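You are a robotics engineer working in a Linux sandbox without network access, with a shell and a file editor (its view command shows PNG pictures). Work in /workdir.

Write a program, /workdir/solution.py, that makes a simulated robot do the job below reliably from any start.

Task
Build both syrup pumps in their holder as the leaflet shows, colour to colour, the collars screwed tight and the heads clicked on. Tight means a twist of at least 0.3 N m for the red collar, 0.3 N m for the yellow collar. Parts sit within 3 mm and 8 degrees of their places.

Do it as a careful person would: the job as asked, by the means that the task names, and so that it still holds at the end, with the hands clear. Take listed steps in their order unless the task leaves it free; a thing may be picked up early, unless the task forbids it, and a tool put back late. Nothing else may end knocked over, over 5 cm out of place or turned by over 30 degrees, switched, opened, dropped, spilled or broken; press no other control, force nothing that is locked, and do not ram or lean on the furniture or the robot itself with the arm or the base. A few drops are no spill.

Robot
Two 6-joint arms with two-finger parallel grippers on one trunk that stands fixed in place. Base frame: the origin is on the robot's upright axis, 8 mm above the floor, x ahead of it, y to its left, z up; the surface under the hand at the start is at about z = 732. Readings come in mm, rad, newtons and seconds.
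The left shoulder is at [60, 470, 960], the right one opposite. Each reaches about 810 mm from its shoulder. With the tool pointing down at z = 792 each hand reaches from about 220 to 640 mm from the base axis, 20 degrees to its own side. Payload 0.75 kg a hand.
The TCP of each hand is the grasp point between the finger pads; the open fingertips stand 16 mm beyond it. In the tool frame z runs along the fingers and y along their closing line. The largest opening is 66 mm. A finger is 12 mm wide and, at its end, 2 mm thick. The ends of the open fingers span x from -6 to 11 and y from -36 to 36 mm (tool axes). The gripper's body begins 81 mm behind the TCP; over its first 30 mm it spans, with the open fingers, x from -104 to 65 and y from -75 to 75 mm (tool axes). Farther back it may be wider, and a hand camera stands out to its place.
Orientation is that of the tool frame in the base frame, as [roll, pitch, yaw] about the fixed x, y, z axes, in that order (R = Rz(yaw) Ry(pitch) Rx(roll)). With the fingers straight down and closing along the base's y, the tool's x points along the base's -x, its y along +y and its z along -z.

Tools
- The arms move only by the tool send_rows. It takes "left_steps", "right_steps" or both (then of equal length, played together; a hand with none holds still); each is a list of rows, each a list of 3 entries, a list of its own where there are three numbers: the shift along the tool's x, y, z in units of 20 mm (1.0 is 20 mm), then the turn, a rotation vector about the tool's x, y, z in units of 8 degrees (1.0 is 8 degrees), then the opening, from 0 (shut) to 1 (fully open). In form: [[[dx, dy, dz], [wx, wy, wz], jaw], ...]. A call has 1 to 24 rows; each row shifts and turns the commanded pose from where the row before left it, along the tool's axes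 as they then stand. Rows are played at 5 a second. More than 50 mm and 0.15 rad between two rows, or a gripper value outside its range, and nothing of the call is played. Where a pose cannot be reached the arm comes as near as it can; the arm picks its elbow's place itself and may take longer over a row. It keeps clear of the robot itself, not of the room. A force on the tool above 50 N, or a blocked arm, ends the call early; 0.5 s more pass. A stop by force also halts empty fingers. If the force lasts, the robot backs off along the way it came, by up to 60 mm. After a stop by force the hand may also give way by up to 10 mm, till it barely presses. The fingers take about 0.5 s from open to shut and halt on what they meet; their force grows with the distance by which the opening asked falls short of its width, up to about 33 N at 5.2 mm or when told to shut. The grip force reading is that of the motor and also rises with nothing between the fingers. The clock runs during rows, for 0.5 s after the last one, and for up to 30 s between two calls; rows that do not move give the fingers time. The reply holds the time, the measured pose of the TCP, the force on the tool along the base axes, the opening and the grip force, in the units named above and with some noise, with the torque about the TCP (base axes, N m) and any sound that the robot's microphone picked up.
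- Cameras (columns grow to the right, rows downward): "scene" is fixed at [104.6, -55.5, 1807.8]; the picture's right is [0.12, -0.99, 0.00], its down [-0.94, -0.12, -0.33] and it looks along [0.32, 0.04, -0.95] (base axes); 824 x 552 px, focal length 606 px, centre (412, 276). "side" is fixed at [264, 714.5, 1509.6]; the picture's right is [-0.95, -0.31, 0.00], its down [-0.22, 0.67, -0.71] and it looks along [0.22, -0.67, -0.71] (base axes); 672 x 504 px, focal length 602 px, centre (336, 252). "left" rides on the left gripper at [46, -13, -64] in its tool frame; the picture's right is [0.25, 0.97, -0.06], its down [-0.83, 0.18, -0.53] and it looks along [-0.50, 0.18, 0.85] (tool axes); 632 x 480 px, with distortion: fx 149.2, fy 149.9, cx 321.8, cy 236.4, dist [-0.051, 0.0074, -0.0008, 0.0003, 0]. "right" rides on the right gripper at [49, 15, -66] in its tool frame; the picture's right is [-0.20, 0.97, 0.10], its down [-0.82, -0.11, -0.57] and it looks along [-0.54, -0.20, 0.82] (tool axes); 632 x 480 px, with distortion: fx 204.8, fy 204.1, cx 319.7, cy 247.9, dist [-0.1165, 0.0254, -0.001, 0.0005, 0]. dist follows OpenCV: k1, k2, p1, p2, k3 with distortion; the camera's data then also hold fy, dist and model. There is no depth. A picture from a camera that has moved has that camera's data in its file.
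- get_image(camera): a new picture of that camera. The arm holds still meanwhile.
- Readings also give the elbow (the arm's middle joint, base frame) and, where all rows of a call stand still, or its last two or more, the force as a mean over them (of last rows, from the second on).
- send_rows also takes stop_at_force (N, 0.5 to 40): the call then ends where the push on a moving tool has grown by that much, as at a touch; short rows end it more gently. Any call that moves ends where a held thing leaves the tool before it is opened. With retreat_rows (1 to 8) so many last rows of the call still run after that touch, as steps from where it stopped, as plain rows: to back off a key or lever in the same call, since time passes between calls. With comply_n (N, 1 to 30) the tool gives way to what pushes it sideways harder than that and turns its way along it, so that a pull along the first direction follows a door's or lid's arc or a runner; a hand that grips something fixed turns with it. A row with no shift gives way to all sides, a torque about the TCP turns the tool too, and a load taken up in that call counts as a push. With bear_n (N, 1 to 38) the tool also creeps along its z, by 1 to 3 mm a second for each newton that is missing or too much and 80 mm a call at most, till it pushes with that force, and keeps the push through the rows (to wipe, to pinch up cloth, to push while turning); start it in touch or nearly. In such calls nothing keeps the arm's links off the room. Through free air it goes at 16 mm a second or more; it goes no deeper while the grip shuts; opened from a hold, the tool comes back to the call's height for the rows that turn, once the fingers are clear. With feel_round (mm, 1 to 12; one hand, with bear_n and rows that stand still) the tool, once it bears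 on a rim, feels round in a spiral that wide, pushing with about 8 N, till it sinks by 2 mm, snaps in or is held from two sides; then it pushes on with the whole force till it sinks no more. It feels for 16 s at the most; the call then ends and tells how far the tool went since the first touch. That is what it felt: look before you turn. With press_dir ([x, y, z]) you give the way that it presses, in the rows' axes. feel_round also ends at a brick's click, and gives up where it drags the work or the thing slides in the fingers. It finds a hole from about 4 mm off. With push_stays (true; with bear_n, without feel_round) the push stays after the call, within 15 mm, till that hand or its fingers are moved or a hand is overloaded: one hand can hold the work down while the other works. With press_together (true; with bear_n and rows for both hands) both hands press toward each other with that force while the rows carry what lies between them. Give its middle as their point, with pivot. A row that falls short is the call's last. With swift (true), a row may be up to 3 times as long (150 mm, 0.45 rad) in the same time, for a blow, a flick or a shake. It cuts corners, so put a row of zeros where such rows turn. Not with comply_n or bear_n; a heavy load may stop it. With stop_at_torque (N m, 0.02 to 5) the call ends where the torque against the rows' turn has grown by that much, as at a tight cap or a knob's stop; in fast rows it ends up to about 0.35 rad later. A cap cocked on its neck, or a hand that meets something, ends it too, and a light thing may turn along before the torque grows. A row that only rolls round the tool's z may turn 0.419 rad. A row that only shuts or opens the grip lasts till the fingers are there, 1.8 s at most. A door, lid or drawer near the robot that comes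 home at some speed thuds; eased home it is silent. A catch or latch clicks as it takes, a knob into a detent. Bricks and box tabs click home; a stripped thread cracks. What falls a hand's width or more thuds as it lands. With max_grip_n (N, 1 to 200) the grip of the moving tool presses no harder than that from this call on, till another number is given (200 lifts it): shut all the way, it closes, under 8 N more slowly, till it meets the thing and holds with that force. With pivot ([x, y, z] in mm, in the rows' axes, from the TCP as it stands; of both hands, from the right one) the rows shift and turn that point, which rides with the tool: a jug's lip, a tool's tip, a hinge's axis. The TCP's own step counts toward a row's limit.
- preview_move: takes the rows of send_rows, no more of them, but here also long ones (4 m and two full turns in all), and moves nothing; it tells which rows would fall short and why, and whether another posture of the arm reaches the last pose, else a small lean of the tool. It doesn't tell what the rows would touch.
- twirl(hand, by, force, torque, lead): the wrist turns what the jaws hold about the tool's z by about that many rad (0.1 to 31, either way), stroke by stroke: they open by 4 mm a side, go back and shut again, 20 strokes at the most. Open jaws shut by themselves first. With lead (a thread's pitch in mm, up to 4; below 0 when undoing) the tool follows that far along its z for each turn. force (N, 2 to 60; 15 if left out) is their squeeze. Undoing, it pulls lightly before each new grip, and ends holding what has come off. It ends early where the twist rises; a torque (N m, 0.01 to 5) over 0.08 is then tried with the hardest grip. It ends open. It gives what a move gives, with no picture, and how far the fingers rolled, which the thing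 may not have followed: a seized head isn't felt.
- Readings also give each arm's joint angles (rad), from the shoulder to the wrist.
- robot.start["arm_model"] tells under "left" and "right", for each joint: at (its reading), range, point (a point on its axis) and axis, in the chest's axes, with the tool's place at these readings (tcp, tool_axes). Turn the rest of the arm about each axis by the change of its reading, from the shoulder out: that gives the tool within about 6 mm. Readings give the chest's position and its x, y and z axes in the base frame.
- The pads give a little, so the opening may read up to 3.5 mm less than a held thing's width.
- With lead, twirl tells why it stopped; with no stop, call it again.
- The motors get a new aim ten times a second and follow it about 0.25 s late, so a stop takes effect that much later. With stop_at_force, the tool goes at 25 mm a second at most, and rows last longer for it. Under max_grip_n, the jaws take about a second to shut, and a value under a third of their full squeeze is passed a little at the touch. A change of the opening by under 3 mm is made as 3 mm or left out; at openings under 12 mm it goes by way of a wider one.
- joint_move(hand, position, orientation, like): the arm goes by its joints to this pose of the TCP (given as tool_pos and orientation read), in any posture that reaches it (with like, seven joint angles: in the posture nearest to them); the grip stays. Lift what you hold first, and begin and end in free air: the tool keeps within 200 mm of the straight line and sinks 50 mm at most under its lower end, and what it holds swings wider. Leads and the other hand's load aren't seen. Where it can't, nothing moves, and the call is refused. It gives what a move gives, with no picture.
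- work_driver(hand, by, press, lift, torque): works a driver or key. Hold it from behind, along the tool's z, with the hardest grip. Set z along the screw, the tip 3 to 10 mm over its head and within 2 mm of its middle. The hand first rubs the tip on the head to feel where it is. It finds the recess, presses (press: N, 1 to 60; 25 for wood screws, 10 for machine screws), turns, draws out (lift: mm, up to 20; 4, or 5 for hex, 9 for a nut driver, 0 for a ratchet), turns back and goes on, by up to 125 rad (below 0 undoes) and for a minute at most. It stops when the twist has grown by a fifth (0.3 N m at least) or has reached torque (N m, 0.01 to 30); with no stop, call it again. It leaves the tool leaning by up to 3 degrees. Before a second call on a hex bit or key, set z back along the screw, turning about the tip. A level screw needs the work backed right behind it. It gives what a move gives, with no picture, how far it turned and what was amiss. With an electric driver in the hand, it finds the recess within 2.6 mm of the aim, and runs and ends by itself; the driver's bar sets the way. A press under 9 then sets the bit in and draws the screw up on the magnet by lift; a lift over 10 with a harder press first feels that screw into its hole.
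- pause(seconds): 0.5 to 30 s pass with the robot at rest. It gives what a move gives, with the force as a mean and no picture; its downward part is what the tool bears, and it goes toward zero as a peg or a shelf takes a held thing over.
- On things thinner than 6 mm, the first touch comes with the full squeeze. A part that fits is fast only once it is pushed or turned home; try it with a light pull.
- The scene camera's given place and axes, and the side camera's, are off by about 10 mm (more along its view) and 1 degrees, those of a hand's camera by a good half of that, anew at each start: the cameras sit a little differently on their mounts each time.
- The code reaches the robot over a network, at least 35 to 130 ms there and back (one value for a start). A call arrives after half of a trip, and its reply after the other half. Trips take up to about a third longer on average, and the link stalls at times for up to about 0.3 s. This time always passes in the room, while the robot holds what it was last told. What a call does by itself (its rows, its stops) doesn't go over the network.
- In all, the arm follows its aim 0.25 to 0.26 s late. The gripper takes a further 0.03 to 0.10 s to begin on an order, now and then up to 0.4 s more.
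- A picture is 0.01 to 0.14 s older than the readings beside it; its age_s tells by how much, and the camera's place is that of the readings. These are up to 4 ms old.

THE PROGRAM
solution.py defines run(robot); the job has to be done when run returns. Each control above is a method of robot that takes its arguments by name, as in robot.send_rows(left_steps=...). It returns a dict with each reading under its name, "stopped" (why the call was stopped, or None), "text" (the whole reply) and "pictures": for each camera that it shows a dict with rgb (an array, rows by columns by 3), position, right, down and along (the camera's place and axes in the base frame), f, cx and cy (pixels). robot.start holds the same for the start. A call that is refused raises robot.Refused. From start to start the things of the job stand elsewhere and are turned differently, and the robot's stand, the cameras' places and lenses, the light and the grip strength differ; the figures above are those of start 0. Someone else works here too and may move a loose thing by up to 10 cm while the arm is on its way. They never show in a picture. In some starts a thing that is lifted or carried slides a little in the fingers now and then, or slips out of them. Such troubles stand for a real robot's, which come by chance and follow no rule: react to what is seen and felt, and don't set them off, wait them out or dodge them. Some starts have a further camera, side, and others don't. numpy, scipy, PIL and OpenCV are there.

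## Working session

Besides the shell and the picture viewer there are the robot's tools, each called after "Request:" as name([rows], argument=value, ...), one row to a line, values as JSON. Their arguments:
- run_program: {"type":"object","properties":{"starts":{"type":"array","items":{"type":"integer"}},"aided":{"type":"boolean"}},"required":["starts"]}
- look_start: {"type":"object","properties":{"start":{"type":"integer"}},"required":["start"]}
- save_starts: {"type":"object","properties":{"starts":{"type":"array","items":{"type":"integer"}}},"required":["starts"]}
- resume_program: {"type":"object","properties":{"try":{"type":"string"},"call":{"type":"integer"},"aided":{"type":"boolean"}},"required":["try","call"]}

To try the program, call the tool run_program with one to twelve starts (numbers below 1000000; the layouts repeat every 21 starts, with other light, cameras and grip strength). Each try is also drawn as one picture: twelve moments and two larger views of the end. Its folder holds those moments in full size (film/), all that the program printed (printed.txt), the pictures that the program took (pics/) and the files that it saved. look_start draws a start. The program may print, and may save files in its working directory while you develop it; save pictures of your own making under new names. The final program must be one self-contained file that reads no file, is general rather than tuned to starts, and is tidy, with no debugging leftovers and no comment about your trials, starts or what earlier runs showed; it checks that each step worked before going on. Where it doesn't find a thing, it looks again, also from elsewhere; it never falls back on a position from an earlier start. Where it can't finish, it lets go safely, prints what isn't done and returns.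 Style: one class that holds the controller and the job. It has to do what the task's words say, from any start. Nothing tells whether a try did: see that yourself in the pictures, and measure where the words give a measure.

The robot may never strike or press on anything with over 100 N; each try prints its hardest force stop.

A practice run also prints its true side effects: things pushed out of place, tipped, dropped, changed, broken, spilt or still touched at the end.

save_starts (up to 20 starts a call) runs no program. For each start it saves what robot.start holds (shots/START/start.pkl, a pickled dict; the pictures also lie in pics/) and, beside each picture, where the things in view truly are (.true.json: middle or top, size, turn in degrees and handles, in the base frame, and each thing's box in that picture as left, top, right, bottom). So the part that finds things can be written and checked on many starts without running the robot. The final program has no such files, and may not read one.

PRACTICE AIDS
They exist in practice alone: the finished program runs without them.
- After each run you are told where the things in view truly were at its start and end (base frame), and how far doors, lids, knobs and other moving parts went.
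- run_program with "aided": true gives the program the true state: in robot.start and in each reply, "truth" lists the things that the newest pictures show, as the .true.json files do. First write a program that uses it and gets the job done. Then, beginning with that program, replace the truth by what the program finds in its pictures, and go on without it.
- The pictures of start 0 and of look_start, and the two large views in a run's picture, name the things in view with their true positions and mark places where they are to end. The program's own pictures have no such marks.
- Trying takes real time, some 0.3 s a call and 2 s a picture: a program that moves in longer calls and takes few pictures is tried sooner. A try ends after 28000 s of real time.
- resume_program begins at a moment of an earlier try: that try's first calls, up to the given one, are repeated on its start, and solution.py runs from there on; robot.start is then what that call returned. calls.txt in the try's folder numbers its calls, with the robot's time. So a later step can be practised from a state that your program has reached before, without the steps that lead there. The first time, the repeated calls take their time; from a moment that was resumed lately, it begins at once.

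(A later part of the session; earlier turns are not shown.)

Request:
run_program(starts=[114,115,116,117,118,125])

```text
start 114: the program ran to its end; ended at 1292 s after 867 calls; force stops 1, the hardest at 50 N; side effects: none; picture: runs/056_start114/film.png
truly, at the start (base frame, mm): strawberry bottle middle [711.0, 362.0, 787.0], turned -136.0 degrees; pump barrel middle [409.0, 524.0, 789.0], turned 93.0 degrees; pump spring middle [651.0, 361.0, 757.0], turned -175.0 degrees; pump plunger middle [512.0, 121.0, 771.0], turned -119.0 degrees; mango bottle middle [299.0, -186.0, 787.0], turned 3.0 degrees; pump barrel middle [465.0, -42.0, 789.0], turned 176.0 degrees; valve ball middle [537.0, -128.0, 766.0], turned -116.0 degrees; pump spring middle [549.0, -353.0, 757.0], turned 39.0 degrees; pump plunger middle [672.0, -312.0, 767.0], turned -107.0 degrees; red collar middle [400.0, 123.0, 756.0], turned 170.0 degrees; red pump head middle [635.0, 409.0, 753.0], turned 159.0 degrees; yellow collar middle [369.0, 46.0, 756.0], turned 146.0 degrees; yellow pump head middle [342.0, -300.0, 753.0], turned 6.0 degrees; drying rack middle [502.0, -201.0, 759.0], turned -116.0 degrees; drying rack middle [535.0, 364.0, 759.0], turned -94.0 degrees; leaflet middle [716.0, 78.0, 875.0], turned -91.0 degrees
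truly, at the end (base frame, mm): strawberry bottle middle [510.0, 136.0, 791.0], turned -179.0 degrees; pump barrel middle [510.0, 137.0, 800.0], turned 48.0 degrees; pump spring middle [510.0, 136.0, 816.0], turned 166.0 degrees; pump plunger middle [510.0, 136.0, 855.0], turned -114.0 degrees; mango bottle middle [511.0, 40.0, 791.0], turned 90.0 degrees; pump barrel middle [511.0, 40.0, 800.0], turned -171.0 degrees; pump spring middle [511.0, 40.0, 816.0], turned 153.0 degrees; pump plunger middle [511.0, 41.0, 855.0], turned -61.0 degrees; red collar middle [510.0, 136.0, 837.0], turned -149.0 degrees; red pump head middle [516.0, 125.0, 880.0], turned 28.0 degrees; yellow collar middle [511.0, 40.0, 837.0], turned 175.0 degrees; yellow pump head middle [498.0, 40.0, 880.0], turned -89.0 degrees; drying rack middle [535.0, 364.0, 759.0], turned -94.0 degrees
red head: the fingers do not get down to the head; trying again
red head: the fingers do not get down to the head; trying again
red head: stopped in row 2 (left hand): the force on the tool passed its limit at 50 N (the readings are from after the stop); the commanded pose is now the measured one; trying again
red head: the head is not where it was seen; trying again
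Both pumps are built.

start 115: the program ran to its end; ended at 1094 s after 754 calls; force stops 0; side effects: none; picture: runs/056_start115/film.png
truly, at the start (base frame, mm): strawberry bottle middle [303.0, 189.0, 786.0], turned -36.0 degrees; pump barrel middle [611.0, 65.0, 788.0], turned -51.0 degrees; valve ball middle [595.0, 284.0, 764.0], turned -101.0 degrees; pump spring middle [478.0, 151.0, 754.0], turned -58.0 degrees; pump plunger middle [602.0, 158.0, 765.0], turned -167.0 degrees; mango bottle middle [658.0, -405.0, 786.0], turned -119.0 degrees; pump barrel middle [660.0, -90.0, 788.0], turned 107.0 degrees; valve ball middle [552.0, -166.0, 764.0], turned -88.0 degrees; pump spring middle [491.0, -144.0, 754.0], turned 116.0 degrees; pump plunger middle [403.0, -55.0, 765.0], turned -23.0 degrees; red collar middle [502.0, 337.0, 753.0], turned 43.0 degrees; red pump head middle [322.0, 84.0, 750.0], turned -61.0 degrees; yellow collar middle [374.0, 4.0, 753.0], turned 65.0 degrees; yellow pump head middle [344.0, -89.0, 750.0], turned 142.0 degrees; drying rack middle [555.0, -251.0, 756.0], turned -88.0 degrees; drying rack middle [611.0, 368.0, 756.0], turned -101.0 degrees
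truly, at the end (base frame, mm): strawberry bottle middle [501.0, 92.0, 790.0], turned -3.0 degrees; pump barrel middle [501.0, 93.0, 800.0], turned -27.0 degrees; valve ball middle [501.0, 93.0, 792.0], turned -96.0 degrees; pump spring middle [500.0, 93.0, 816.0], turned -27.0 degrees; pump plunger middle [501.0, 92.0, 857.0], turned -155.0 degrees; mango bottle middle [498.0, -7.0, 790.0], turned -92.0 degrees; pump barrel middle [498.0, -8.0, 800.0], turned 153.0 degrees; valve ball middle [498.0, -8.0, 792.0], turned -64.0 degrees; pump spring middle [497.0, -7.0, 816.0], turned 80.0 degrees; pump plunger middle [498.0, -7.0, 857.0], turned -49.0 degrees; red collar middle [501.0, 92.0, 839.0], turned 11.0 degrees; red pump head middle [487.0, 93.0, 884.0], turned -92.0 degrees; yellow collar middle [498.0, -7.0, 839.0], turned 4.0 degrees; yellow pump head middle [485.0, -7.0, 884.0], turned -92.0 degrees
Both pumps are built.

start 116: the program ran to its end; ended at 1187 s after 814 calls; force stops 0; side effects: none; picture: runs/056_start116/film.png
truly, at the start (base frame, mm): strawberry bottle middle [423.0, 358.0, 782.0], turned -36.0 degrees; pump barrel middle [362.0, 490.0, 784.0], turned 44.0 degrees; valve ball middle [519.0, 459.0, 761.0], turned -108.0 degrees; pump spring middle [587.0, 119.0, 751.0], turned -109.0 degrees; pump plunger middle [588.0, 390.0, 762.0], turned 169.0 degrees; mango bottle middle [417.0, 140.0, 782.0], turned -115.0 degrees; pump barrel middle [436.0, 200.0, 784.0], turned 82.0 degrees; valve ball middle [524.0, -15.0, 761.0], turned -80.0 degrees; pump spring middle [508.0, 65.0, 751.0], turned 149.0 degrees; pump plunger middle [374.0, -122.0, 762.0], turned 38.0 degrees; red collar middle [626.0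, -10.0, 750.0], turned -133.0 degrees; red pump head middle [312.0, 287.0, 747.0], turned 44.0 degrees; yellow collar middle [406.0, -188.0, 750.0], turned 132.0 degrees; yellow pump head middle [398.0, 262.0, 747.0], turned 20.0 degrees; drying rack middle [545.0, 538.0, 753.0], turned -108.0 degrees; drying rack middle [537.0, -97.0, 753.0], turned -80.0 degrees
truly, at the end (base frame, mm): strawberry bottle middle [511.0, 263.0, 786.0], turned -5.0 degrees; pump barrel middle [511.0, 263.0, 796.0], turned 15.0 degrees; valve ball middle [511.0, 263.0, 788.0], turned -138.0 degrees; pump spring middle [511.0, 263.0, 812.0], turned 73.0 degrees; pump plunger middle [511.0, 263.0, 852.0], turned 154.0 degrees; mango bottle middle [505.0, 166.0, 786.0], turned -94.0 degrees; pump barrel middle [504.0, 166.0, 796.0], turned 81.0 degrees; pump spring middle [504.0, 167.0, 812.0], turned 117.0 degrees; pump plunger middle [504.0, 166.0, 852.0], turned 78.0 degrees; red collar middle [511.0, 263.0, 834.0], turned -31.0 degrees; red pump head middle [498.0, 264.0, 878.0], turned -94.0 degrees; yellow collar middle [505.0, 166.0, 834.0], turned 160.0 degrees; yellow pump head middle [491.0, 167.0, 878.0], turned -94.0 degrees; drying rack middle [545.0, 539.0, 753.0], turned -109.0 degrees
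Both pumps are built.

start 117: the program ran to its end; ended at 1138 s after 771 calls; force stops 0; side effects: none; picture: runs/056_start117/film.png
truly, at the start (base frame, mm): strawberry bottle middle [379.0, 85.0, 776.0], turned -31.0 degrees; pump barrel middle [271.0, 274.0, 778.0], turned -151.0 degrees; valve ball middle [498.0, 233.0, 756.0], turned -111.0 degrees; pump spring middle [666.0, 156.0, 746.0], turned 175.0 degrees; pump plunger middle [509.0, 488.0, 757.0], turned -39.0 degrees; mango bottle middle [358.0, -145.0, 776.0], turned -41.0 degrees; pump barrel middle [627.0, -82.0, 778.0], turned 148.0 degrees; valve ball middle [645.0, -163.0, 756.0], turned -88.0 degrees; pump spring middle [269.0, -223.0, 746.0], turned -54.0 degrees; pump plunger middle [453.0, -240.0, 757.0], turned -8.0 degrees; red collar middle [361.0, 233.0, 745.0], turned -13.0 degrees; red pump head middle [392.0, 347.0, 743.0], turned -143.0 degrees; yellow collar middle [525.0, -99.0, 745.0], turned -4.0 degrees; yellow pump head middle [516.0, -210.0, 743.0], turned -99.0 degrees; drying rack middle [648.0, -243.0, 748.0], turned -88.0 degrees; drying rack middle [527.0, 307.0, 748.0], turned -111.0 degrees
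truly, at the end (base frame, mm): strawberry bottle middle [515.0, 100.0, 780.0], turned -1.0 degrees; pump barrel middle [516.0, 100.0, 790.0], turned 140.0 degrees; valve ball middle [516.0, 100.0, 782.0], turned -98.0 degrees; pump spring middle [516.0, 100.0, 805.0], turned 176.0 degrees; pump plunger middle [515.0, 100.0, 843.0], turned -119.0 degrees; mango bottle middle [515.0, 6.0, 780.0], turned -1.0 degrees; pump barrel middle [515.0, 6.0, 790.0], turned 161.0 degrees; pump spring middle [515.0, 6.0, 805.0], turned 142.0 degrees; pump plunger middle [515.0, 6.0, 843.0], turned 89.0 degrees; red collar middle [515.0, 100.0, 826.0], turned -132.0 degrees; red pump head middle [503.0, 100.0, 868.0], turned -91.0 degrees; yellow collar middle [515.0, 6.0, 826.0], turned -62.0 degrees; yellow pump head middle [502.0, 6.0, 869.0], turned -90.0 degrees; drying rack middle [527.0, 307.0, 748.0], turned -111.0 degrees
Both pumps are built.

start 118: the program ran to its end; ended at 1339 s after 879 calls; force stops 0; side effects: none; picture: runs/056_start118/film.png
truly, at the start (base frame, mm): strawberry bottle middle [613.0, -72.0, 786.0], turned -76.0 degrees; pump barrel middle [702.0, 307.0, 788.0], turned -67.0 degrees; valve ball middle [517.0, 177.0, 763.0], turned -97.0 degrees; pump spring middle [348.0, 299.0, 753.0], turned -42.0 degrees; pump plunger middle [528.0, 120.0, 749.0], turned -179.0 degrees; mango bottle middle [652.0, 457.0, 786.0], turned 59.0 degrees; pump barrel middle [495.0, -64.0, 792.0], turned -16.0 degrees; valve ball middle [587.0, -247.0, 763.0], turned -96.0 degrees; pump spring middle [451.0, -366.0, 753.0], turned 168.0 degrees; pump plunger middle [459.0, -320.0, 764.0], turned 83.0 degrees; red collar middle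 [387.0, -66.0, 752.0], turned -46.0 degrees; red pump head middle [402.0, -221.0, 749.0], turned 24.0 degrees; yellow collar middle [341.0, -189.0, 752.0], turned 4.0 degrees; yellow pump head middle [351.0, 70.0, 749.0], turned 162.0 degrees; drying rack middle [579.0, -335.0, 755.0], turned -96.0 degrees
truly, at the end (base frame, mm): strawberry bottle middle [501.0, 39.0, 790.0], turned -96.0 degrees; pump barrel middle [501.0, 39.0, 801.0], turned -108.0 degrees; pump spring middle [501.0, 38.0, 817.0], turned -136.0 degrees; pump plunger middle [501.0, 39.0, 860.0], turned 111.0 degrees; mango bottle middle [493.0, -64.0, 790.0], turned -6.0 degrees; pump barrel middle [493.0, -64.0, 801.0], turned -18.0 degrees; valve ball middle [493.0, -64.0, 792.0], turned -70.0 degrees; pump spring middle [494.0, -64.0, 817.0], turned 126.0 degrees; pump plunger middle [493.0, -64.0, 860.0], turned 133.0 degrees; red collar middle [501.0, 39.0, 841.0], turned -57.0 degrees; red pump head middle [487.0, 40.0, 887.0], turned -95.0 degrees; yellow collar middle [493.0, -64.0, 841.0], turned 60.0 degrees; yellow pump head middle [479.0, -63.0, 887.0], turned -96.0 degrees; drying rack middle [579.0, -335.0, 755.0], turned -96.0 degrees
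yellow head: the head did not go in; trying again
Both pumps are built.

start 125: the program ran to its end; ended at 1066 s after 740 calls; force stops 0; side effects: none; picture: runs/056_start125/film.png
truly, at the start (base frame, mm): strawberry bottle middle [659.0, 156.0, 787.0], turned -94.0 degrees; pump barrel middle [394.0, 301.0, 789.0], turned -44.0 degrees; valve ball middle [483.0, 216.0, 763.0], turned -93.0 degrees; pump spring middle [567.0, 419.0, 752.0], turned -40.0 degrees; pump plunger middle [752.0, 316.0, 764.0], turned 121.0 degrees; mango bottle middle [503.0, -400.0, 787.0], turned -171.0 degrees; pump barrel middle [633.0, -470.0, 789.0], turned 75.0 degrees; valve ball middle [620.0, -159.0, 763.0], turned -91.0 degrees; pump spring middle [523.0, -231.0, 752.0], turned -15.0 degrees; pump plunger middle [446.0, -291.0, 764.0], turned -106.0 degrees; red collar middle [598.0, 286.0, 751.0], turned -36.0 degrees; red pump head middle [345.0, -51.0, 748.0], turned -114.0 degrees; yellow collar middle [412.0, 120.0, 751.0], turned -114.0 degrees; yellow pump head middle [415.0, -58.0, 748.0], turned -131.0 degrees; drying rack middle [487.0, 308.0, 755.0], turned -93.0 degrees; drying rack middle [618.0, -250.0, 755.0], turned -91.0 degrees
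truly, at the end (base frame, mm): strawberry bottle middle [547.0, 68.0, 791.0], turned -89.0 degrees; pump barrel middle [547.0, 68.0, 802.0], turned -5.0 degrees; valve ball middle [547.0, 68.0, 793.0], turned -53.0 degrees; pump spring middle [546.0, 68.0, 819.0], turned -40.0 degrees; pump plunger middle [547.0, 67.0, 864.0], turned 75.0 degrees; mango bottle middle [552.0, -40.0, 791.0], turned -179.0 degrees; pump barrel middle [551.0, -41.0, 802.0], turned 89.0 degrees; pump spring middle [551.0, -41.0, 819.0], turned -52.0 degrees; pump plunger middle [551.0, -40.0, 864.0], turned -159.0 degrees; red collar middle [547.0, 68.0, 844.0], turned 33.0 degrees; red pump head middle [532.0, 67.0, 893.0], turned -88.0 degrees; yellow collar middle [552.0, -40.0, 844.0], turned -61.0 degrees; yellow pump head middle [537.0, -41.0, 892.0], turned -87.0 degrees; drying rack middle [486.0, 308.0, 755.0], turned -93.0 degrees
Both pumps are built.
```

View /workdir/runs/056_start114/film.png

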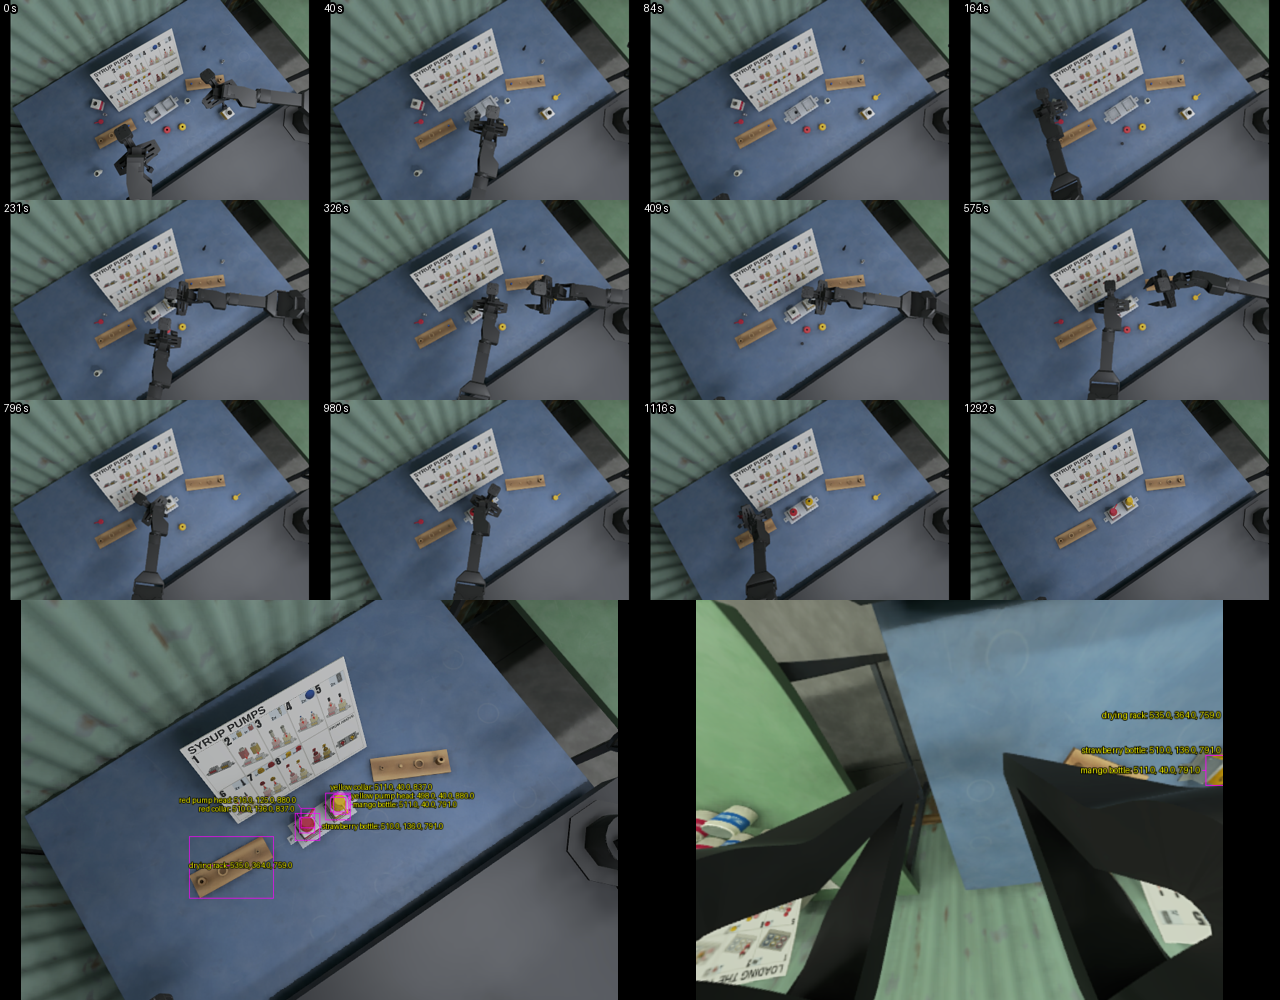

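```bash
cd /workdir && ls runs/056_start114 runs/056_start114/film; ls runs/056_start114/pics | wc -l; grep -n -i "stop" runs/056_start114/calls.txt | head; sed -n 690,800p runs/056_start114/calls.txt | cut -c1-110
```

```text
runs/056_start114:
calls.txt
film
film.png
pics
printed.txt
solution.py

runs/056_start114/film:
00_0s.png
01_40s.png
02_84s.png
03_164s.png
04_231s.png
05_326s.png
06_409s.png
07_575s.png
08_796s.png
09_980s.png
10_1116s.png
11_1292s.png
470
690 1001.0 s send_rows
691 1003.2 s send_rows
692 1003.2 s get_image
693 1003.3 s get_image
694 1008.4 s send_rows
695 1008.5 s get_image
696 1010.7 s send_rows
697 1010.7 s get_image
698 1012.2 s send_rows
699 1013.4 s send_rows
700 1015.4 s send_rows
701 1021.2 s send_rows
702 1023.8 s send_rows
703 1023.8 s get_image
704 1025.9 s send_rows
705 1026.0 s get_image
706 1027.4 s send_rows
707 1028.6 s send_rows
708 1030.5 s send_rows
709 1036.4 s send_rows
710 1040.5 s send_rows
711 1040.6 s get_image
712 1042.7 s send_rows
713 1042.8 s get_image
714 1044.2 s send_rows
715 1045.4 s send_rows
716 1046.5 s send_rows
717 1047.2 s joint_move
718 1049.2 s send_rows
719 1053.4 s send_rows
720 1053.4 s get_image
721 1055.6 s send_rows
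722 1059.8 s send_rows
723 1059.8 s get_image
724 1064.1 s send_rows
725 1064.1 s get_image
726 1067.8 s send_rows
727 1067.8 s get_image
728 1073.3 s send_rows
729 1074.5 s send_rows
730 1074.5 s get_image
731 1080.0 s send_rows
732 1080.8 s send_rows
733 1080.8 s get_image
734 1086.2 s send_rows
735 1086.3 s get_image
736 1089.4 s send_rows
737 1089.5 s get_image
738 1093.7 s send_rows
739 1114.1 s send_rows
740 1114.2 s get_image
741 1116.0 s send_rows
742 1116.1 s get_image
743 1117.6 s send_rows
744 1118.8 s send_rows
745 1119.5 s send_rows
746 1120.3 s send_rows
747 1121.0 s send_rows
748 1121.8 s send_rows
749 1122.6 s send_rows
750 1123.3 s send_rows
751 1124.3 s send_rows
752 1125.8 s send_rows
753 1125.9 s get_image
754 1131.5 s send_rows
755 1136.9 s send_rows
756 1138.1 s send_rows
757 1143.9 s send_rows
758 1144.6 s send_rows
759 1144.7 s get_image
760 1144.8 s get_image
761 1146.9 s send_rows
762 1146.9 s get_image
763 1147.0 s get_image
764 1148.5 s send_rows
765 1149.4 s send_rows
766 1150.2 s send_rows
767 1151.1 s send_rows
768 1151.9 s send_rows
769 1153.7 s send_rows
770 1153.7 s get_image
771 1153.8 s get_image
772 1160.1 s send_rows
773 1160.8 s send_rows
774 1166.3 s send_rows
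775 1168.2 s send_rows
776 1168.3 s get_image
777 1170.2 s send_rows
778 1170.3 s get_image
779 1171.8 s send_rows
780 1173.0 s send_rows
781 1173.7 s send_rows
782 1174.5 s send_rows
783 1175.3 s send_rows
784 1176.2 s send_rows
785 1177.8 s send_rows
786 1177.8 s get_image
787 1183.7 s send_rows
788 1185.2 s send_rows
789 1190.2 s send_rows
790 1190.2 s get_image
791 1190.3 s get_image
792 1192.9 s send_rows
793 1194.1 s send_rows
794 1194.1 s get_image
795 1194.2 s get_image
796 1196.2 s send_rows
797 1196.9 s send_rows
798 1197.7 s send_rows
799 1198.9 s send_rows
800 1199.6 s send_rows
```

```bash
cd /workdir && ls runs/056_start114/pics | tail -130 | grep png | tr '\n' ' '; cat dev/mos.py; cat runs/056_start114/pics/$(ls runs/056_start114/pics | grep json | tail -1)
```

```text
608_left.png 617_right.png 618_left.png 621_right.png 622_left.png 625_left.png 627_left.png 642_left.png 657_left.png 671_left.png 686_left.png 700_left.png 714_left.png 729_left.png 741_right.png 742_left.png 744_left.png 746_left.png 752_left.png 754_left.png 761_left.png 763_left.png 770_left.png 773_scene.png 775_left.png 777_left.png 780_left.png 783_left.png 785_left.png 787_left.png 790_left.png 793_left.png 804_left.png 810_right.png 811_left.png 813_right.png 814_left.png 821_right.png 822_left.png 827_left.png 829_left.png 838_left.png 842_right.png 843_left.png 846_right.png 847_left.png 853_right.png 854_left.png 862_right.png 863_left.png 866_right.png 867_left.png 871_right.png 873_right.png 880_right.png 887_left.png 888_right.png 891_left.png 892_right.png 898_left.png 899_right.png 910_left.png 911_right.png 914_left.png 915_right.png """mos.py HALF COLS run:pic[@x,y] ... -> /tmp/m.png"""
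import sys,glob
from PIL import Image, ImageDraw
h,cols=int(sys.argv[1]),int(sys.argv[2]); T=[]; S=1320//cols
for a in sys.argv[3:]:
    run,ps=a.split(':')
    for p in ps.split('+'):
        p,_,at=p.partition('@'); f=glob.glob(f"/workdir/runs/{run.replace('_','_start')}/pics/{int(p):03d}_*.png")[0]
        im=Image.open(f).convert('RGB'); x,y=map(int,at.split(',')) if at else (im.size[0]//2,im.size[1]//2)
        im=im.crop((x-h,y-h*3//4,x+h,y+h*3//4)).resize((S,S*3//4),Image.LANCZOS); ImageDraw.Draw(im).text((3,3),f.split('/')[-1],fill=(255,255,0)); T.append(im)
W=Image.new('RGB',(S*cols,S*3//4*(-(-len(T)//cols))))
for i,im in enumerate(T): W.paste(im,((i%cols)*S,(i//cols)*(S*3//4)))
W.save('/tmp/m.png')
{"position": [520.9, 17.7, 1015.3], "right": [0.3855, -0.9018, -0.1952], "down": [-0.919, -0.3943, 0.0069], "along": [-0.0831, 0.1767, -0.9807], "f": 236.8, "cx": 322.1, "cy": 242.4, "fy": 237.0, "dist": [-0.1224, 0.0473, -0.0003, -0.0005, 0], "model": "radial", "age_s": 0.022}
```

```bash
cd /workdir && cat dev/stub.py; cat dev/resume.json; ls dev src; wc -l src/*
```

```text
import sys
sys.path.insert(0,'/workdir/dev')
from harness import main
def run(robot):
    main(robot)
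{"41":"/workdir/runs/032_start41/ck_69.pkl"}
dev:
__pycache__
base0.py
build.sh
dropsim.py
exp1.py
exp2.py
exp3.py
exp4.py
exp5.py
exp6.py
exp7.py
exp8.py
final_043.py
final_049.py
harness.py
inject.json
lg.sh
lint.py
mos.py
off.py
plansim.py
probe.py
relook.py
rend0.py
resume.json
resurvey.py
show.py
slidesim.py
sol.py
stub.py
sub.py
summ.py

src:
10_geometry.py
20_shapes.py
30_vision.py
35_tables.py
40_estimate.py
45_find.py
50_motion.py
55_look.py
60_handle.py
70_job.py
   187 src/10_geometry.py
   127 src/20_shapes.py
   320 src/30_vision.py
    99 src/35_tables.py
   309 src/40_estimate.py
   249 src/45_find.py
   214 src/50_motion.py
   159 src/55_look.py
   294 src/60_handle.py
   262 src/70_job.py
  2220 total
```

```bash
cd /workdir && python dev/mos.py 316 4 056_114:744+746+752+754+761+763+770+775+777+780+783+785+787+790+793+804 && cp /tmp/m.png /tmp/m1.png && python dev/mos.py 316 4 056_114:810+811+813+814+821+822+827+829+838+842+843+847+853+854+862+863
```

```text
(no output)
```

View /tmp/m1.png

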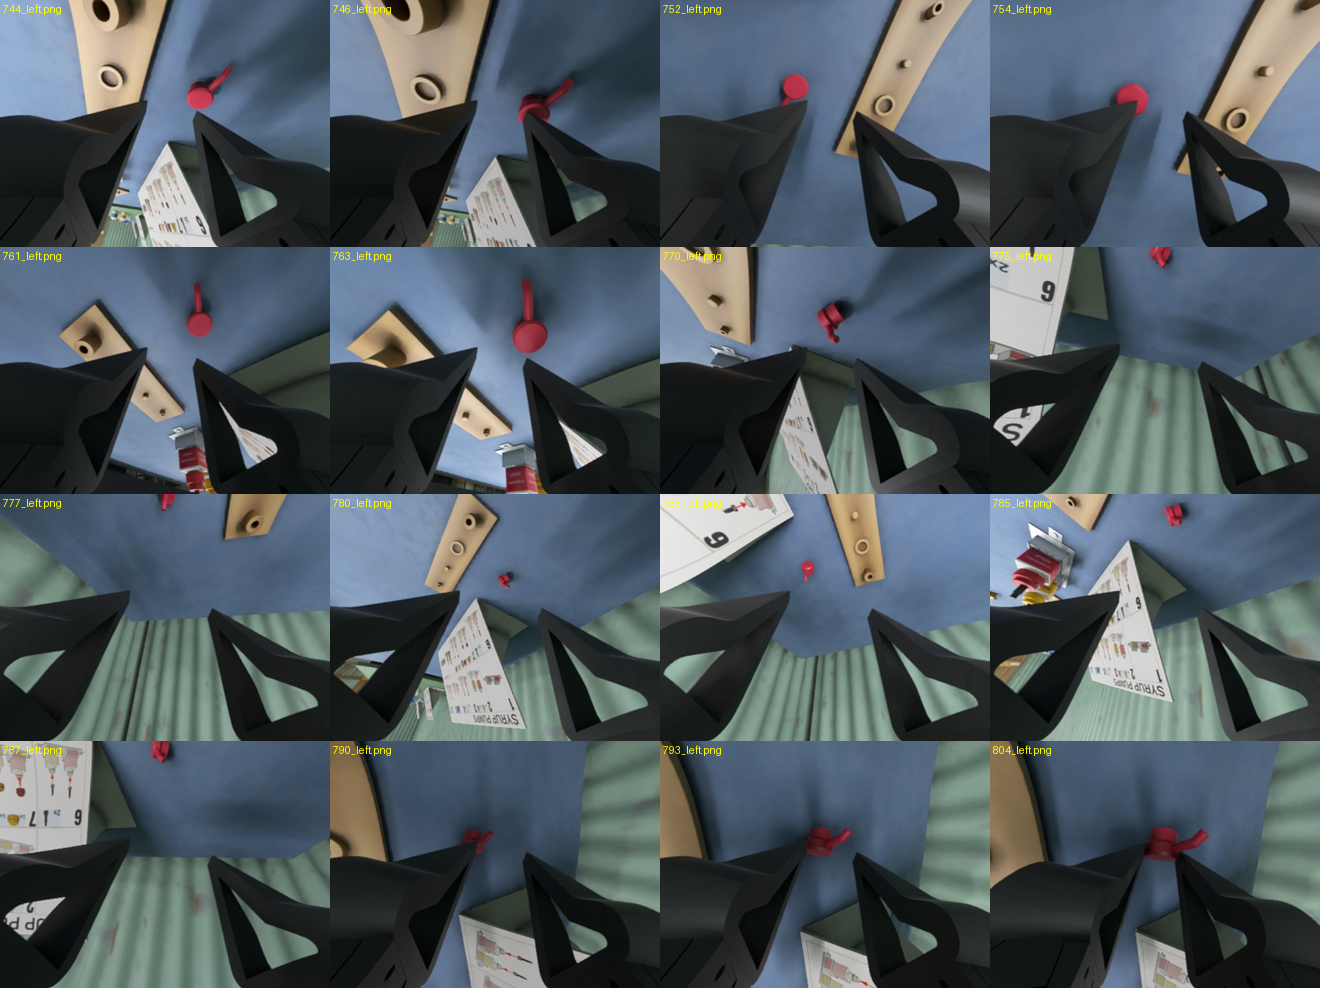

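View /tmp/m.png

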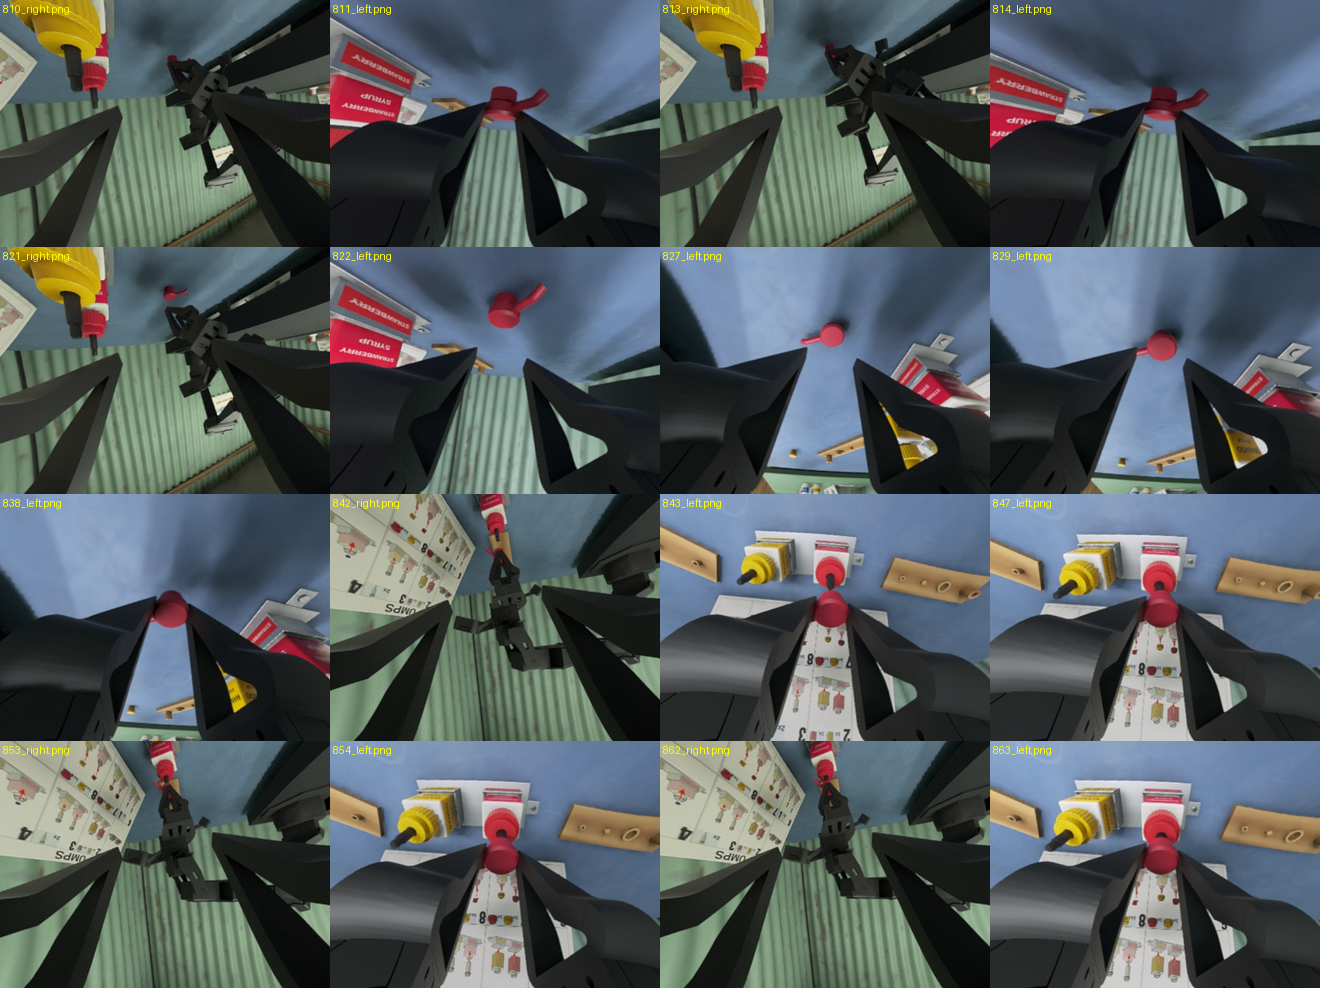

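```bash
cd /workdir && cat src/45_find.py src/35_tables.py
```

```text
    # ------------------------------------------------------------ finding

    def calibrate(self, views):
        """Fits a hand's first views.  They can lock on wrongly, so each gets a turn to lead."""
        mean = Record(**vars(views[0]))                      # here only the fingers stay sharp
        mean.images = np.mean([view.images for view in views], 0)
        self.absorb(mean, self.fingers(mean))
        start, best_score, best = self.remember(), -1, None
        for lead in range(len(views)):
            self.recall(start)
            scores = [outline.score for view in views[lead:] + views[:lead]
                      for outline in self.absorb(view, self.landmarks() + self.fingers(view))
                      if outline.thing.kind != 'finger']
            if sum(scores) / (len(scores) + 1) > best_score:
                best_score, best = sum(scores) / (len(scores) + 1), self.remember()
            if best_score > 0.62:
                break
        self.recall(best)

    def landmarks(self):
        return [thing for thing in self.things if thing.kind != 'leaflet'
                and not (thing.pump and thing.kind in DROPPED_IN)]

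    def fingers(self, view):
        return [piece for piece in self.robot_pieces(view)
                if piece.kind == 'finger' and piece.arm.hand == view.camera]

    def forget(self, thing):
        if thing.arm:
            self.hand_over(thing, None)
        thing.pump, thing.doubt, thing.sought = None, 0, 0
        self.things.remove(thing)
        self.missing = sorted(self.missing + [thing], key=lambda one: one.slot.start)

    def search(self, views, things, needed=0.27):
        """Looks for missing things in the parts of these views that nothing known explains."""
        for view in views:
            cells = (ground_spots(view.lens, self.camera_pose(view), 1) - GRID[0, 0]) / GRID_CELL
            beyond = cv2.remap(self.table, F32(cells), None, cv2.INTER_NEAREST) == 0
            view.hues %= EXPLAINED
            view.hues[beyond & (view.hues != TABLE)] += EXPLAINED
            self.explain(view, self.sight(view, [], whole=True)[0])
        for thing in things:
            self.things.append(thing)
            (self.missing if self.find(thing, views, needed) else self.things).remove(thing)

    def explain(self, view, drawing):
        if drawing is not None:
            drawn, seen = self.hues_of(view, drawing)
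            for hue in range(TABLE):
                near = cv2.dilate(np.uint8(drawn == hue), np.ones((7, 7)))
                seen[(seen == hue) & (near > 0)] += EXPLAINED

    def hues_of(self, view, drawing):
        (x, y), (height, width) = drawing.low, drawing.images[0].shape[:2]
        return classify(drawing.images[0], view.table), view.hues[y:y + height, x:x + width]

    def likeness(self, view, outline):
        """The share of a thing's drawn pixels that are seen in their hue."""
        drawn, seen = self.hues_of(view, outline.drawing)
        own = outline.drawing.owner[::FINE, ::FINE] == outline.index
        glaring = (drawn == HUES.index('yellow')) & (seen == HUES.index('wood'))
        alike = (drawn == seen) + 0.6 * ((drawn + EXPLAINED == seen) | glaring)
        return alike[own].sum() / max(own.sum(), 1)

    def find(self, thing, views, needed):
        """Tries the likely poses of a thing, and keeps the one that the views bear out best."""
        start, best_score, best = self.remember(), needed, None
        for pose in self.likely_poses(thing, views) + self.open_seats(thing):
            if thing.kind == 'leaflet':
                self.size_up(thing, pose, views)
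                return 1
            if best_score > 0.6 and norm((pose - best[0])[:2, 3]) > 60:
                continue
            handicap = 0.06 * (pose[2, 2] < 0.5) + 0.15 * (pose[2, 3] > 60)
            score = self.try_pose(thing, pose, views, best_score + handicap) - handicap
            if score > best_score and self.stands_out(thing, views):
                best_score, best = score, (pose, self.remember())
            self.recall(start)
        if best is None:
            return 0
        self.recall(best[1])
        if thing.kind == 'rack':
            self.tell_ends(thing, views)
        for view in views:
            self.explain(view, self.sight(view, [thing])[0])
        return best_score

    def try_pose(self, thing, pose, views, needed):
        """Fits a thing from a rough pose.  A lying one may lean on another, so it gets two goes."""
        start, reach = self.remember(), 5 + model(thing.kind, thing.colour).radius / 8
        lean = 0.1 if lies(pose) else 0.03 if pose[2, 3] > 60 else 0.004
        self.put(thing, pose, (reach, reach, 0.4 + 20 * lean), (lean, lean, 0.15))
        score = self.confirm(thing, views, needed - lean, min(len(views), 2))
        if lean > 0.01 and score > needed - 0.15:
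            pose = thing.pose
            self.recall(start)
            self.put(thing, pose, (3, 3, 2), 0.06)
            score = self.confirm(thing, views, needed, min(len(views), 2))
        return score

    def open_seats(self, thing):
        """The poses in which a part may have fallen onto a pump."""
        return [self.drop_off(kind, colour)[0] @ turn(2, yaw) for kind, colour in self.steps()[:2]
                if kind == thing.kind and kind not in ('bottle', *DROPPED_IN)
                for yaw in HEADINGS[:PARTS[kind].period // 10:2]]

    def tell_ends(self, rack, views):
        """A rack's ends look much alike; the ball is on its front one."""
        spots = self.scale * corners((83, -2, 23), (87, 2, 27))[None]
        self.put(rack, max(rack.pose @ turn(2, [0, np.pi]), key=lambda pose: sum(
            np.sum(self.hues_at(view, apply(pose, spots)) % EXPLAINED == HUES.index('blue'))
            for view in views)), (5, 5, 0.5), (0.004, 0.004, 0.03))
        self.confirm(rack, views)

    def size_up(self, leaflet, pose, views):
        """The leaflet has a size of its own: its foot is where the views show no table."""
        spots = np.dstack(np.mgrid[-40:40:2, -300:300:2, :1][..., 0])
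        patches = cv2.connectedComponents(np.uint8(~self.bare(views, apply(pose, spots))))[1]
        foot = (patches == patches[-1, 150]) & (patches > 0)
        span = spots[-1, foot[-8:].all(0), 1]
        if 170 < len(span) < 250:
            leaflet.size = 2 * len(span) / 425
            pose = pose @ shift(40 - 2 * np.median(foot[:, 70:230].sum(0)), span.mean(), 0)
        self.put(leaflet, pose, (3, 3, 0), (0, 0.01, 0.02))
        start = self.remember()
        self.confirm(leaflet, views[::2])
        pose = leaflet.pose
        self.recall(start)
        leaflet.pose = pose
        self.search(views, [])

    def confirm(self, thing, views, needed=0, least_views=0.4):
        """Fits a thing to the views, the best first, as long as its mean score can still do."""
        total = weight = 0
        for view in sorted(views, key=lambda view: -self.worth(view, thing)):
            for outline in self.absorb(view, [thing]):
                share = min(outline.length / 40, 1)
                total += share * outline.score * np.sqrt(self.likeness(view, outline))
                weight += share
            if total + 0.7 < needed * weight:
                break
        return total / max(weight, least_views)

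    def middle_of(self, thing):
        return apply(self.pose_of(thing),
                     self.size_of(thing) * model(thing.kind, thing.colour).middle)

    def stands_out(self, thing, views):
        """A find must not lie in another part, nor only where known things explain the views."""
        middle = self.middle_of(thing)
        spots = (apply(thing.pose, self.scale * skin(thing.kind, thing.colour)) + middle) / 2
        return (max(np.mean(self.hues_at(view, spots[None]) < TABLE) for view in views) > 0.45
                and all(norm(middle - self.middle_of(other)) > 11
                        for other in self.things if other is not thing and other.kind in PARTS))

    def worth(self, view, thing):
        """How large a view shows a thing; little if its hue isn't there."""
        spot = apply(self.pose_of(thing), LOOKS[thing.kind].cuts[0] * self.scale * Z)
        camera = self.camera_pose(view)
        hue = self.hues_at(view, spot[None, None])[0, 0]
        there = hue == HUES.index(LOOKS[thing.kind].hue or thing.colour)
        return (hue != UNSEEN) * (0.3 + there) * view.lens.focal[0] / norm(spot - camera[:3, 3])

    def hues_at(self, view, points):
        """The hues in which a view shows an array of points; UNSEEN outside the picture."""
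        local = apply(inverse(self.camera_pose(view)), points)
        return cv2.remap(view.hues, project(view.lens, local).astype(F32), None, cv2.INTER_NEAREST,
                         borderValue=UNSEEN)

    def ground(self, thing):
        """The height at which a thing would rest in each cell of the search grid."""
        heights = np.zeros(GRID.shape[:2], F32)
        for base in self.all_of('holder') + self.all_of('rack') if thing.kind in PARTS else ():
            solids = model(base.kind, base.colour).solids
            for solid in solids[:2 if (base.kind, thing.kind) == ('rack', 'ball') else 1]:
                cloud = apply(base.pose, self.scale * solid.points)
                fill(heights, (cloud[:, :2] - GRID[0, 0]) / GRID_CELL,
                     self.scale * solid.points[:, 2].max())
        return heights

    def bare(self, views, points):
        """At which of these points some of the views show the bare table."""
        return np.mean([self.hues_at(view, points) == TABLE for view in views], 0) > 0.15

    def map_table(self, views):
        """Marks the cells of the search grid that lie on the table top."""
        bare = np.uint8(self.bare(views, np.pad(GRID, [(0, 0), (0, 0), (0, 1)])))
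        patches = cv2.connectedComponents(cv2.erode(bare, np.ones((9, 9))))[1]
        largest = patches == np.bincount(patches[patches > 0]).argmax()
        self.table = np.zeros_like(bare)
        fill(self.table, np.argwhere(largest)[:, ::-1], 1)

    def search_area(self, thing):
        if thing.kind == 'holder' or not self.all_of('holder'):
            return (abs(GRID - (520, 0)) < (160, 400)).all(-1)

        def within(frame, low, high):
            local = (GRID - frame[:2, 3]) @ frame[:2, :2]
            return ((local > low) & (local < high)).all(-1)

        if thing.kind == 'leaflet':
            return within(self.all_of('holder')[0].pose, (150, -500), (420, 500))
        area = (self.table > 0) & (GRID[..., 0] > PLATFORM[-1, 0] + 22)
        for leaflet in self.all_of('leaflet'):
            area &= ~within(leaflet.pose, (-12, -240), (400, 240))
        return area

    def resting_poses(self, thing):
        """The poses in which a thing can rest over the origin, the upright one first."""
        shape, size, poses = model(thing.kind, thing.colour), self.size_of(thing), []
        for pitch, roll in np.radians([(0, 0), *LOOKS[thing.kind].fallen]):
            pose = turn(1, pitch) @ turn(2, roll) @ shift(-size * shape.middle)
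            lowest = min(apply(pose, size * solid.points)[:, 2].min() for solid in shape.solids)
            rounded = lies(pose) and thing.kind != 'bottle'
            poses.append(shift(-lowest / (1.08 if rounded else 1) * Z) @ pose)
        return poses

    def evidence(self, views, hue, heights):
        """How far the views agree on something unexplained, best of this hue, in each cell."""
        hues = np.array([self.hues_at(view, np.dstack([GRID, heights])) for view in views])
        asked = (hues < UNSEEN).sum(0) + 0.3 * (hues > UNSEEN).sum(0)
        given = 0.6 * (hues == HUES.index(hue)) + 0.4 * (hues < TABLE)
        return F32(given.sum(0) / np.maximum(asked, 0.7 + 0.3 * len(views)))

    def likely_poses(self, thing, views):
        """Poses at which the evidence fills a few level cuts through the thing."""
        looks, shape, size = LOOKS[thing.kind], model(thing.kind, thing.colour), self.size_of(thing)
        ground, area, ranked = self.ground(thing), self.search_area(thing), []
        for rest in self.resting_poses(thing)[:1 if len(views) == 1 else None]:
            poses = turn(2, np.radians(range(0, 360, 20) if lies(rest) else looks.yaws)) @ rest
            levels = apply(rest, size * np.outer(looks.cuts[:1 if lies(rest) else None], Z))[:, 2]
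            votes = 0
            for level in levels:
                share = self.evidence(views, looks.hue or thing.colour, ground + level)
                clouds = [size * solid.points for solid in shape.solids
                          if np.ptp(np.sign(apply(rest, size * solid.points)[:, 2] - level))]
                votes += area / len(levels) * np.array([cv2.filter2D(share, -1, footprint_filter(
                    [apply(pose, cloud) for cloud in clouds])) for pose in poses])
            for _ in range(6):
                cell = np.unravel_index(votes.max(0).argmax(), area.shape)
                here = votes[:, cell[0], cell[1]]
                ranked += [(here[k], shift(*GRID[cell], ground[cell]) @ poses[k])
                           for k in np.argsort(-here)[:5 if thing.kind == 'bottle' else 4]]
                votes[:, norm(GRID - GRID[cell], axis=2) < 0.5 * shape.radius + 10] = 0
        ranked.sort(key=lambda entry: -entry[0])
        return [pose for vote, pose in ranked if vote > max(0.06, 0.35 * ranked[0][0])]

# ---------------------------------------------------------------- the job

ORDER = ('bottle', 'barrel', 'ball', 'spring', 'plunger', 'collar', 'head')
SCALED = ORDER + ('holder', 'rack')
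DROPPED_IN = ('ball', 'spring')                              # these fall down the barrel
# force: how hard a part is held.  period: the turn after which it is the same again.
# on, seat: what it rests on, and how high up.  lead: the level on it that must hit the opening.
# drop: how far above its seat it is let go, or pressed from.
# leeway: how far it may be off to the side, too high and tilted there.
Part = namedtuple('Part', 'force period on seat lead drop leeway', defaults=[(4, 4.5, 0.15)])
PARTS = {'bottle': Part(200, 90, 'holder', 4, 0, 0),
         'barrel': Part(200, 10, 'bottle', 7.8, 33, 11),
         'ball': Part(7, 10, 'barrel', 35.4, 0, 65.5, (4, 7.5, np.pi)),
         'spring': Part(8, 10, 'barrel', 49.8, 0, 39, (6, 6.5, 0.3)),
         'plunger': Part(20, 10, 'barrel', 80, 0, 0, (5, 10, 0.2)),
         'collar': Part(200, 10, 'bottle', 82.2, 25, 5.8),
         'head': Part(200, 360, 'plunger', 42.3, 0, 5.8)}
HEADINGS, TILTS = np.radians(np.arange(0, 360, 10)), np.radians(np.arange(-180, 180, 5))[:, None]
ON_FACES = np.where(abs(np.sin(2 * HEADINGS)) < 0.1, 0, np.inf)
OFF_SPOUT = np.where(abs(np.sin(HEADINGS)) < 0.9, 4 * np.sin(HEADINGS) ** 6, np.inf)
# level, width: where the pads hold a part.  offset: theirs from there, in the tool's axes.
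# slope: how steep their closing line may be.  tilts: how the fingers may lean on the part.
# cost: by heading.  A part is mounted by its first grip; the others only serve to fetch it.
Grip = namedtuple('Grip', 'level width offset slope tilts cost')
GRIPS = {'bottle': (Grip(88, 32, 0, 0.55, (0, 60), 0), Grip(88, 32, 0, 0.55, (60, 135), 3),
                    Grip(40, 50, 0, 0.55, (45, 135), 3 + ON_FACES),
                    Grip(15, 50, 0, 0.55, (45, 180), 4 + ON_FACES)),
         'barrel': (Grip(87.2, 31, 3 * Z, 0.55, (0, 180), 0), Grip(50, 24, 0, 0.55, (45, 135), 3),
                    Grip(10, 8, 0, 0.4, (45, 180), 5)),
         'ball': (Grip(6, 12, 0, 0.1, (0, 180), 0), Grip(6, 12, 3 * X, 0.1, (0, 40), 3),
                  Grip(6, 12, -3 * X, 0.1, (0, 40), 3)),
         'spring': (Grip(22, 17, 0, 0.4, (0, 100), 0), Grip(29, 17, 0, 0.4, (0, 45), 3),
                    Grip(8, 17, 0, 0.4, (80, 180), 1)),
         'plunger': (Grip(37, 10, 0, 0.4, (0, 135), 0), Grip(50, 7, 0, 0.4, (0, 135), 3),
                     Grip(6, 17, 0, 0.4, (45, 180), 2)),
         'collar': (Grip(10, 41, 0, 0.55, (0, 180), 0), Grip(16, 41, 0, 0.55, (0, 45), 2),
                    Grip(27, 31, 0, 0.55, (0, 100), 4)),
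         'head': (Grip(15, 28, 0, 0.55, (0, 180), OFF_SPOUT),
                  Grip(20, 28, 0, 0.55, (0, 60), 3 + OFF_SPOUT),
                  Grip(2, 21, 0, 0.55, (100, 180), 3))}
# hue (None: its colour), cuts: what gives a thing away, and at which levels of it.
# yaws: the turns worth trying when it stands.  fallen: the pitches and rolls at which it can lie.
Looks = namedtuple('Looks', 'hue cuts yaws fallen', defaults=[(0,), ()])
LOOKS = {'holder': Looks('pale', (1.8,), range(-20, 21, 5)),
         'rack': Looks('wood', (9,), range(0, 360, 6)),
         'leaflet': Looks('pale', (1,), range(-30, 31, 3)),
         'bottle': Looks(None, (50,), range(0, 90, 18), [(90, 0)]),
         'collar': Looks(None, (14,), fallen=[(90, 0), (180, 0)]),
         'head': Looks(None, (15,), range(0, 360, 15), [(90, 110), (90, -110), (180, 0)]),
         'barrel': Looks('pale', (50, 20, 80), fallen=[(86, 0)]),
         'plunger': Looks('dark', (22, 9, 38), fallen=[(95, 0)]),
         'ball': Looks('blue', (6,)),
         'spring': Looks('pale', (10, 22), fallen=[(90, 0)])}
TABLE_HEIGHT = 738                                           # roughly; the cameras tell the rest
GRID_CELL = 3                                                # the grid on which things are sought
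GRID = np.dstack(np.meshgrid(np.arange(180, 940, GRID_CELL), np.arange(-750, 800, GRID_CELL)))
ARM_PLAY = np.repeat((0.35, 0.0012), 3)                      # what the encoders can't resolve
FINGERTIPS = corners((-1.5, -6, 16), (8.5, 6, 16))
# The ways in which a held thing may have slid and swung in the fingers.
SLIDES = [shift(PAD + depth * Z) @ turn(1, angle) @ shift(-PAD)
          for depth in (3, 7) for angle in (-0.17, 0, 0.17)]
WRIGGLES = (0, 0, 0.06, -0.06, 0)                            # turns that free a part that sticks
HOVER, JAW_ROOM = 55, 12                                     # room over a grasp, and in the jaws
PUSH = 35                                                    # how far a cornered part is pushed
TIGHT = 0.3                                                  # N m
SEEN = 0.2                                                   # the least score of a thing in sight
AWKWARD, STOPOVER_COST = -9, 5                               # on the scale of the poses' merits
TABLE_SPOTS = np.array([(x, y) for y in (-500, -300, -90, 90, 300, 500) for x in (350, 520, 670)])
# x, y, z, heading and tilt of the left hand for a first look round; the right one mirrors it.
SURVEY = [(500, 300, 230, 10, 30), (480, 480, 230, 70, 0), (400, 400, 260, 0, 15),
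          (450, 250, 230, -90, 0), (400, 250, 240, -160, -25), (400, 60, 220, -100, 15),
          (440, 100, 230, -40, 35), (330, 150, 220, 10, -5)]
# The height map for planning, and the margins by which it is widened.
MAP_CORNER, MAP_CELL, MAP_SIZE = np.array([0, -900]), 2, np.array([550, 950])
MARGINS = np.array([0, 2, 4, 6, 10, 16, 24, 32])
PLATFORM = corners((-50, -640, 0), (185, 640, 105))          # what the arms stand on


def fill(image, cells, value):
    cv2.fillConvexPoly(image, cv2.convexHull(np.round(cells).astype(np.int32)), value)


def footprint_filter(clouds):
    """A filter that answers to the ground that these clouds cover, against a border round it."""
    half = int(abs(np.vstack(clouds)[:, :2]).max() / GRID_CELL) + 6
    inside = np.zeros((2 * half + 1,) * 2, F32)
    for cloud in clouds:
        fill(inside, cloud[:, :2] / GRID_CELL + half, 1)
    border = cv2.dilate(inside, np.ones((9, 9))) - cv2.dilate(inside, np.ones((3, 3)))
    return inside / inside.sum() - 0.7 * border / border.sum()


def room_around(relief, points):
    """The widest margin at which a whole cloud of points stays above a height map."""
    cells = np.clip((points[..., :2] - MAP_CORNER) / MAP_CELL + 0.5, 0, MAP_SIZE - 1).astype(int)
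    above = (relief[cells[..., 1], cells[..., 0]] < points[..., 2:]).all(-2)
    return np.r_[-20, MARGINS][above.sum(-1)]
```

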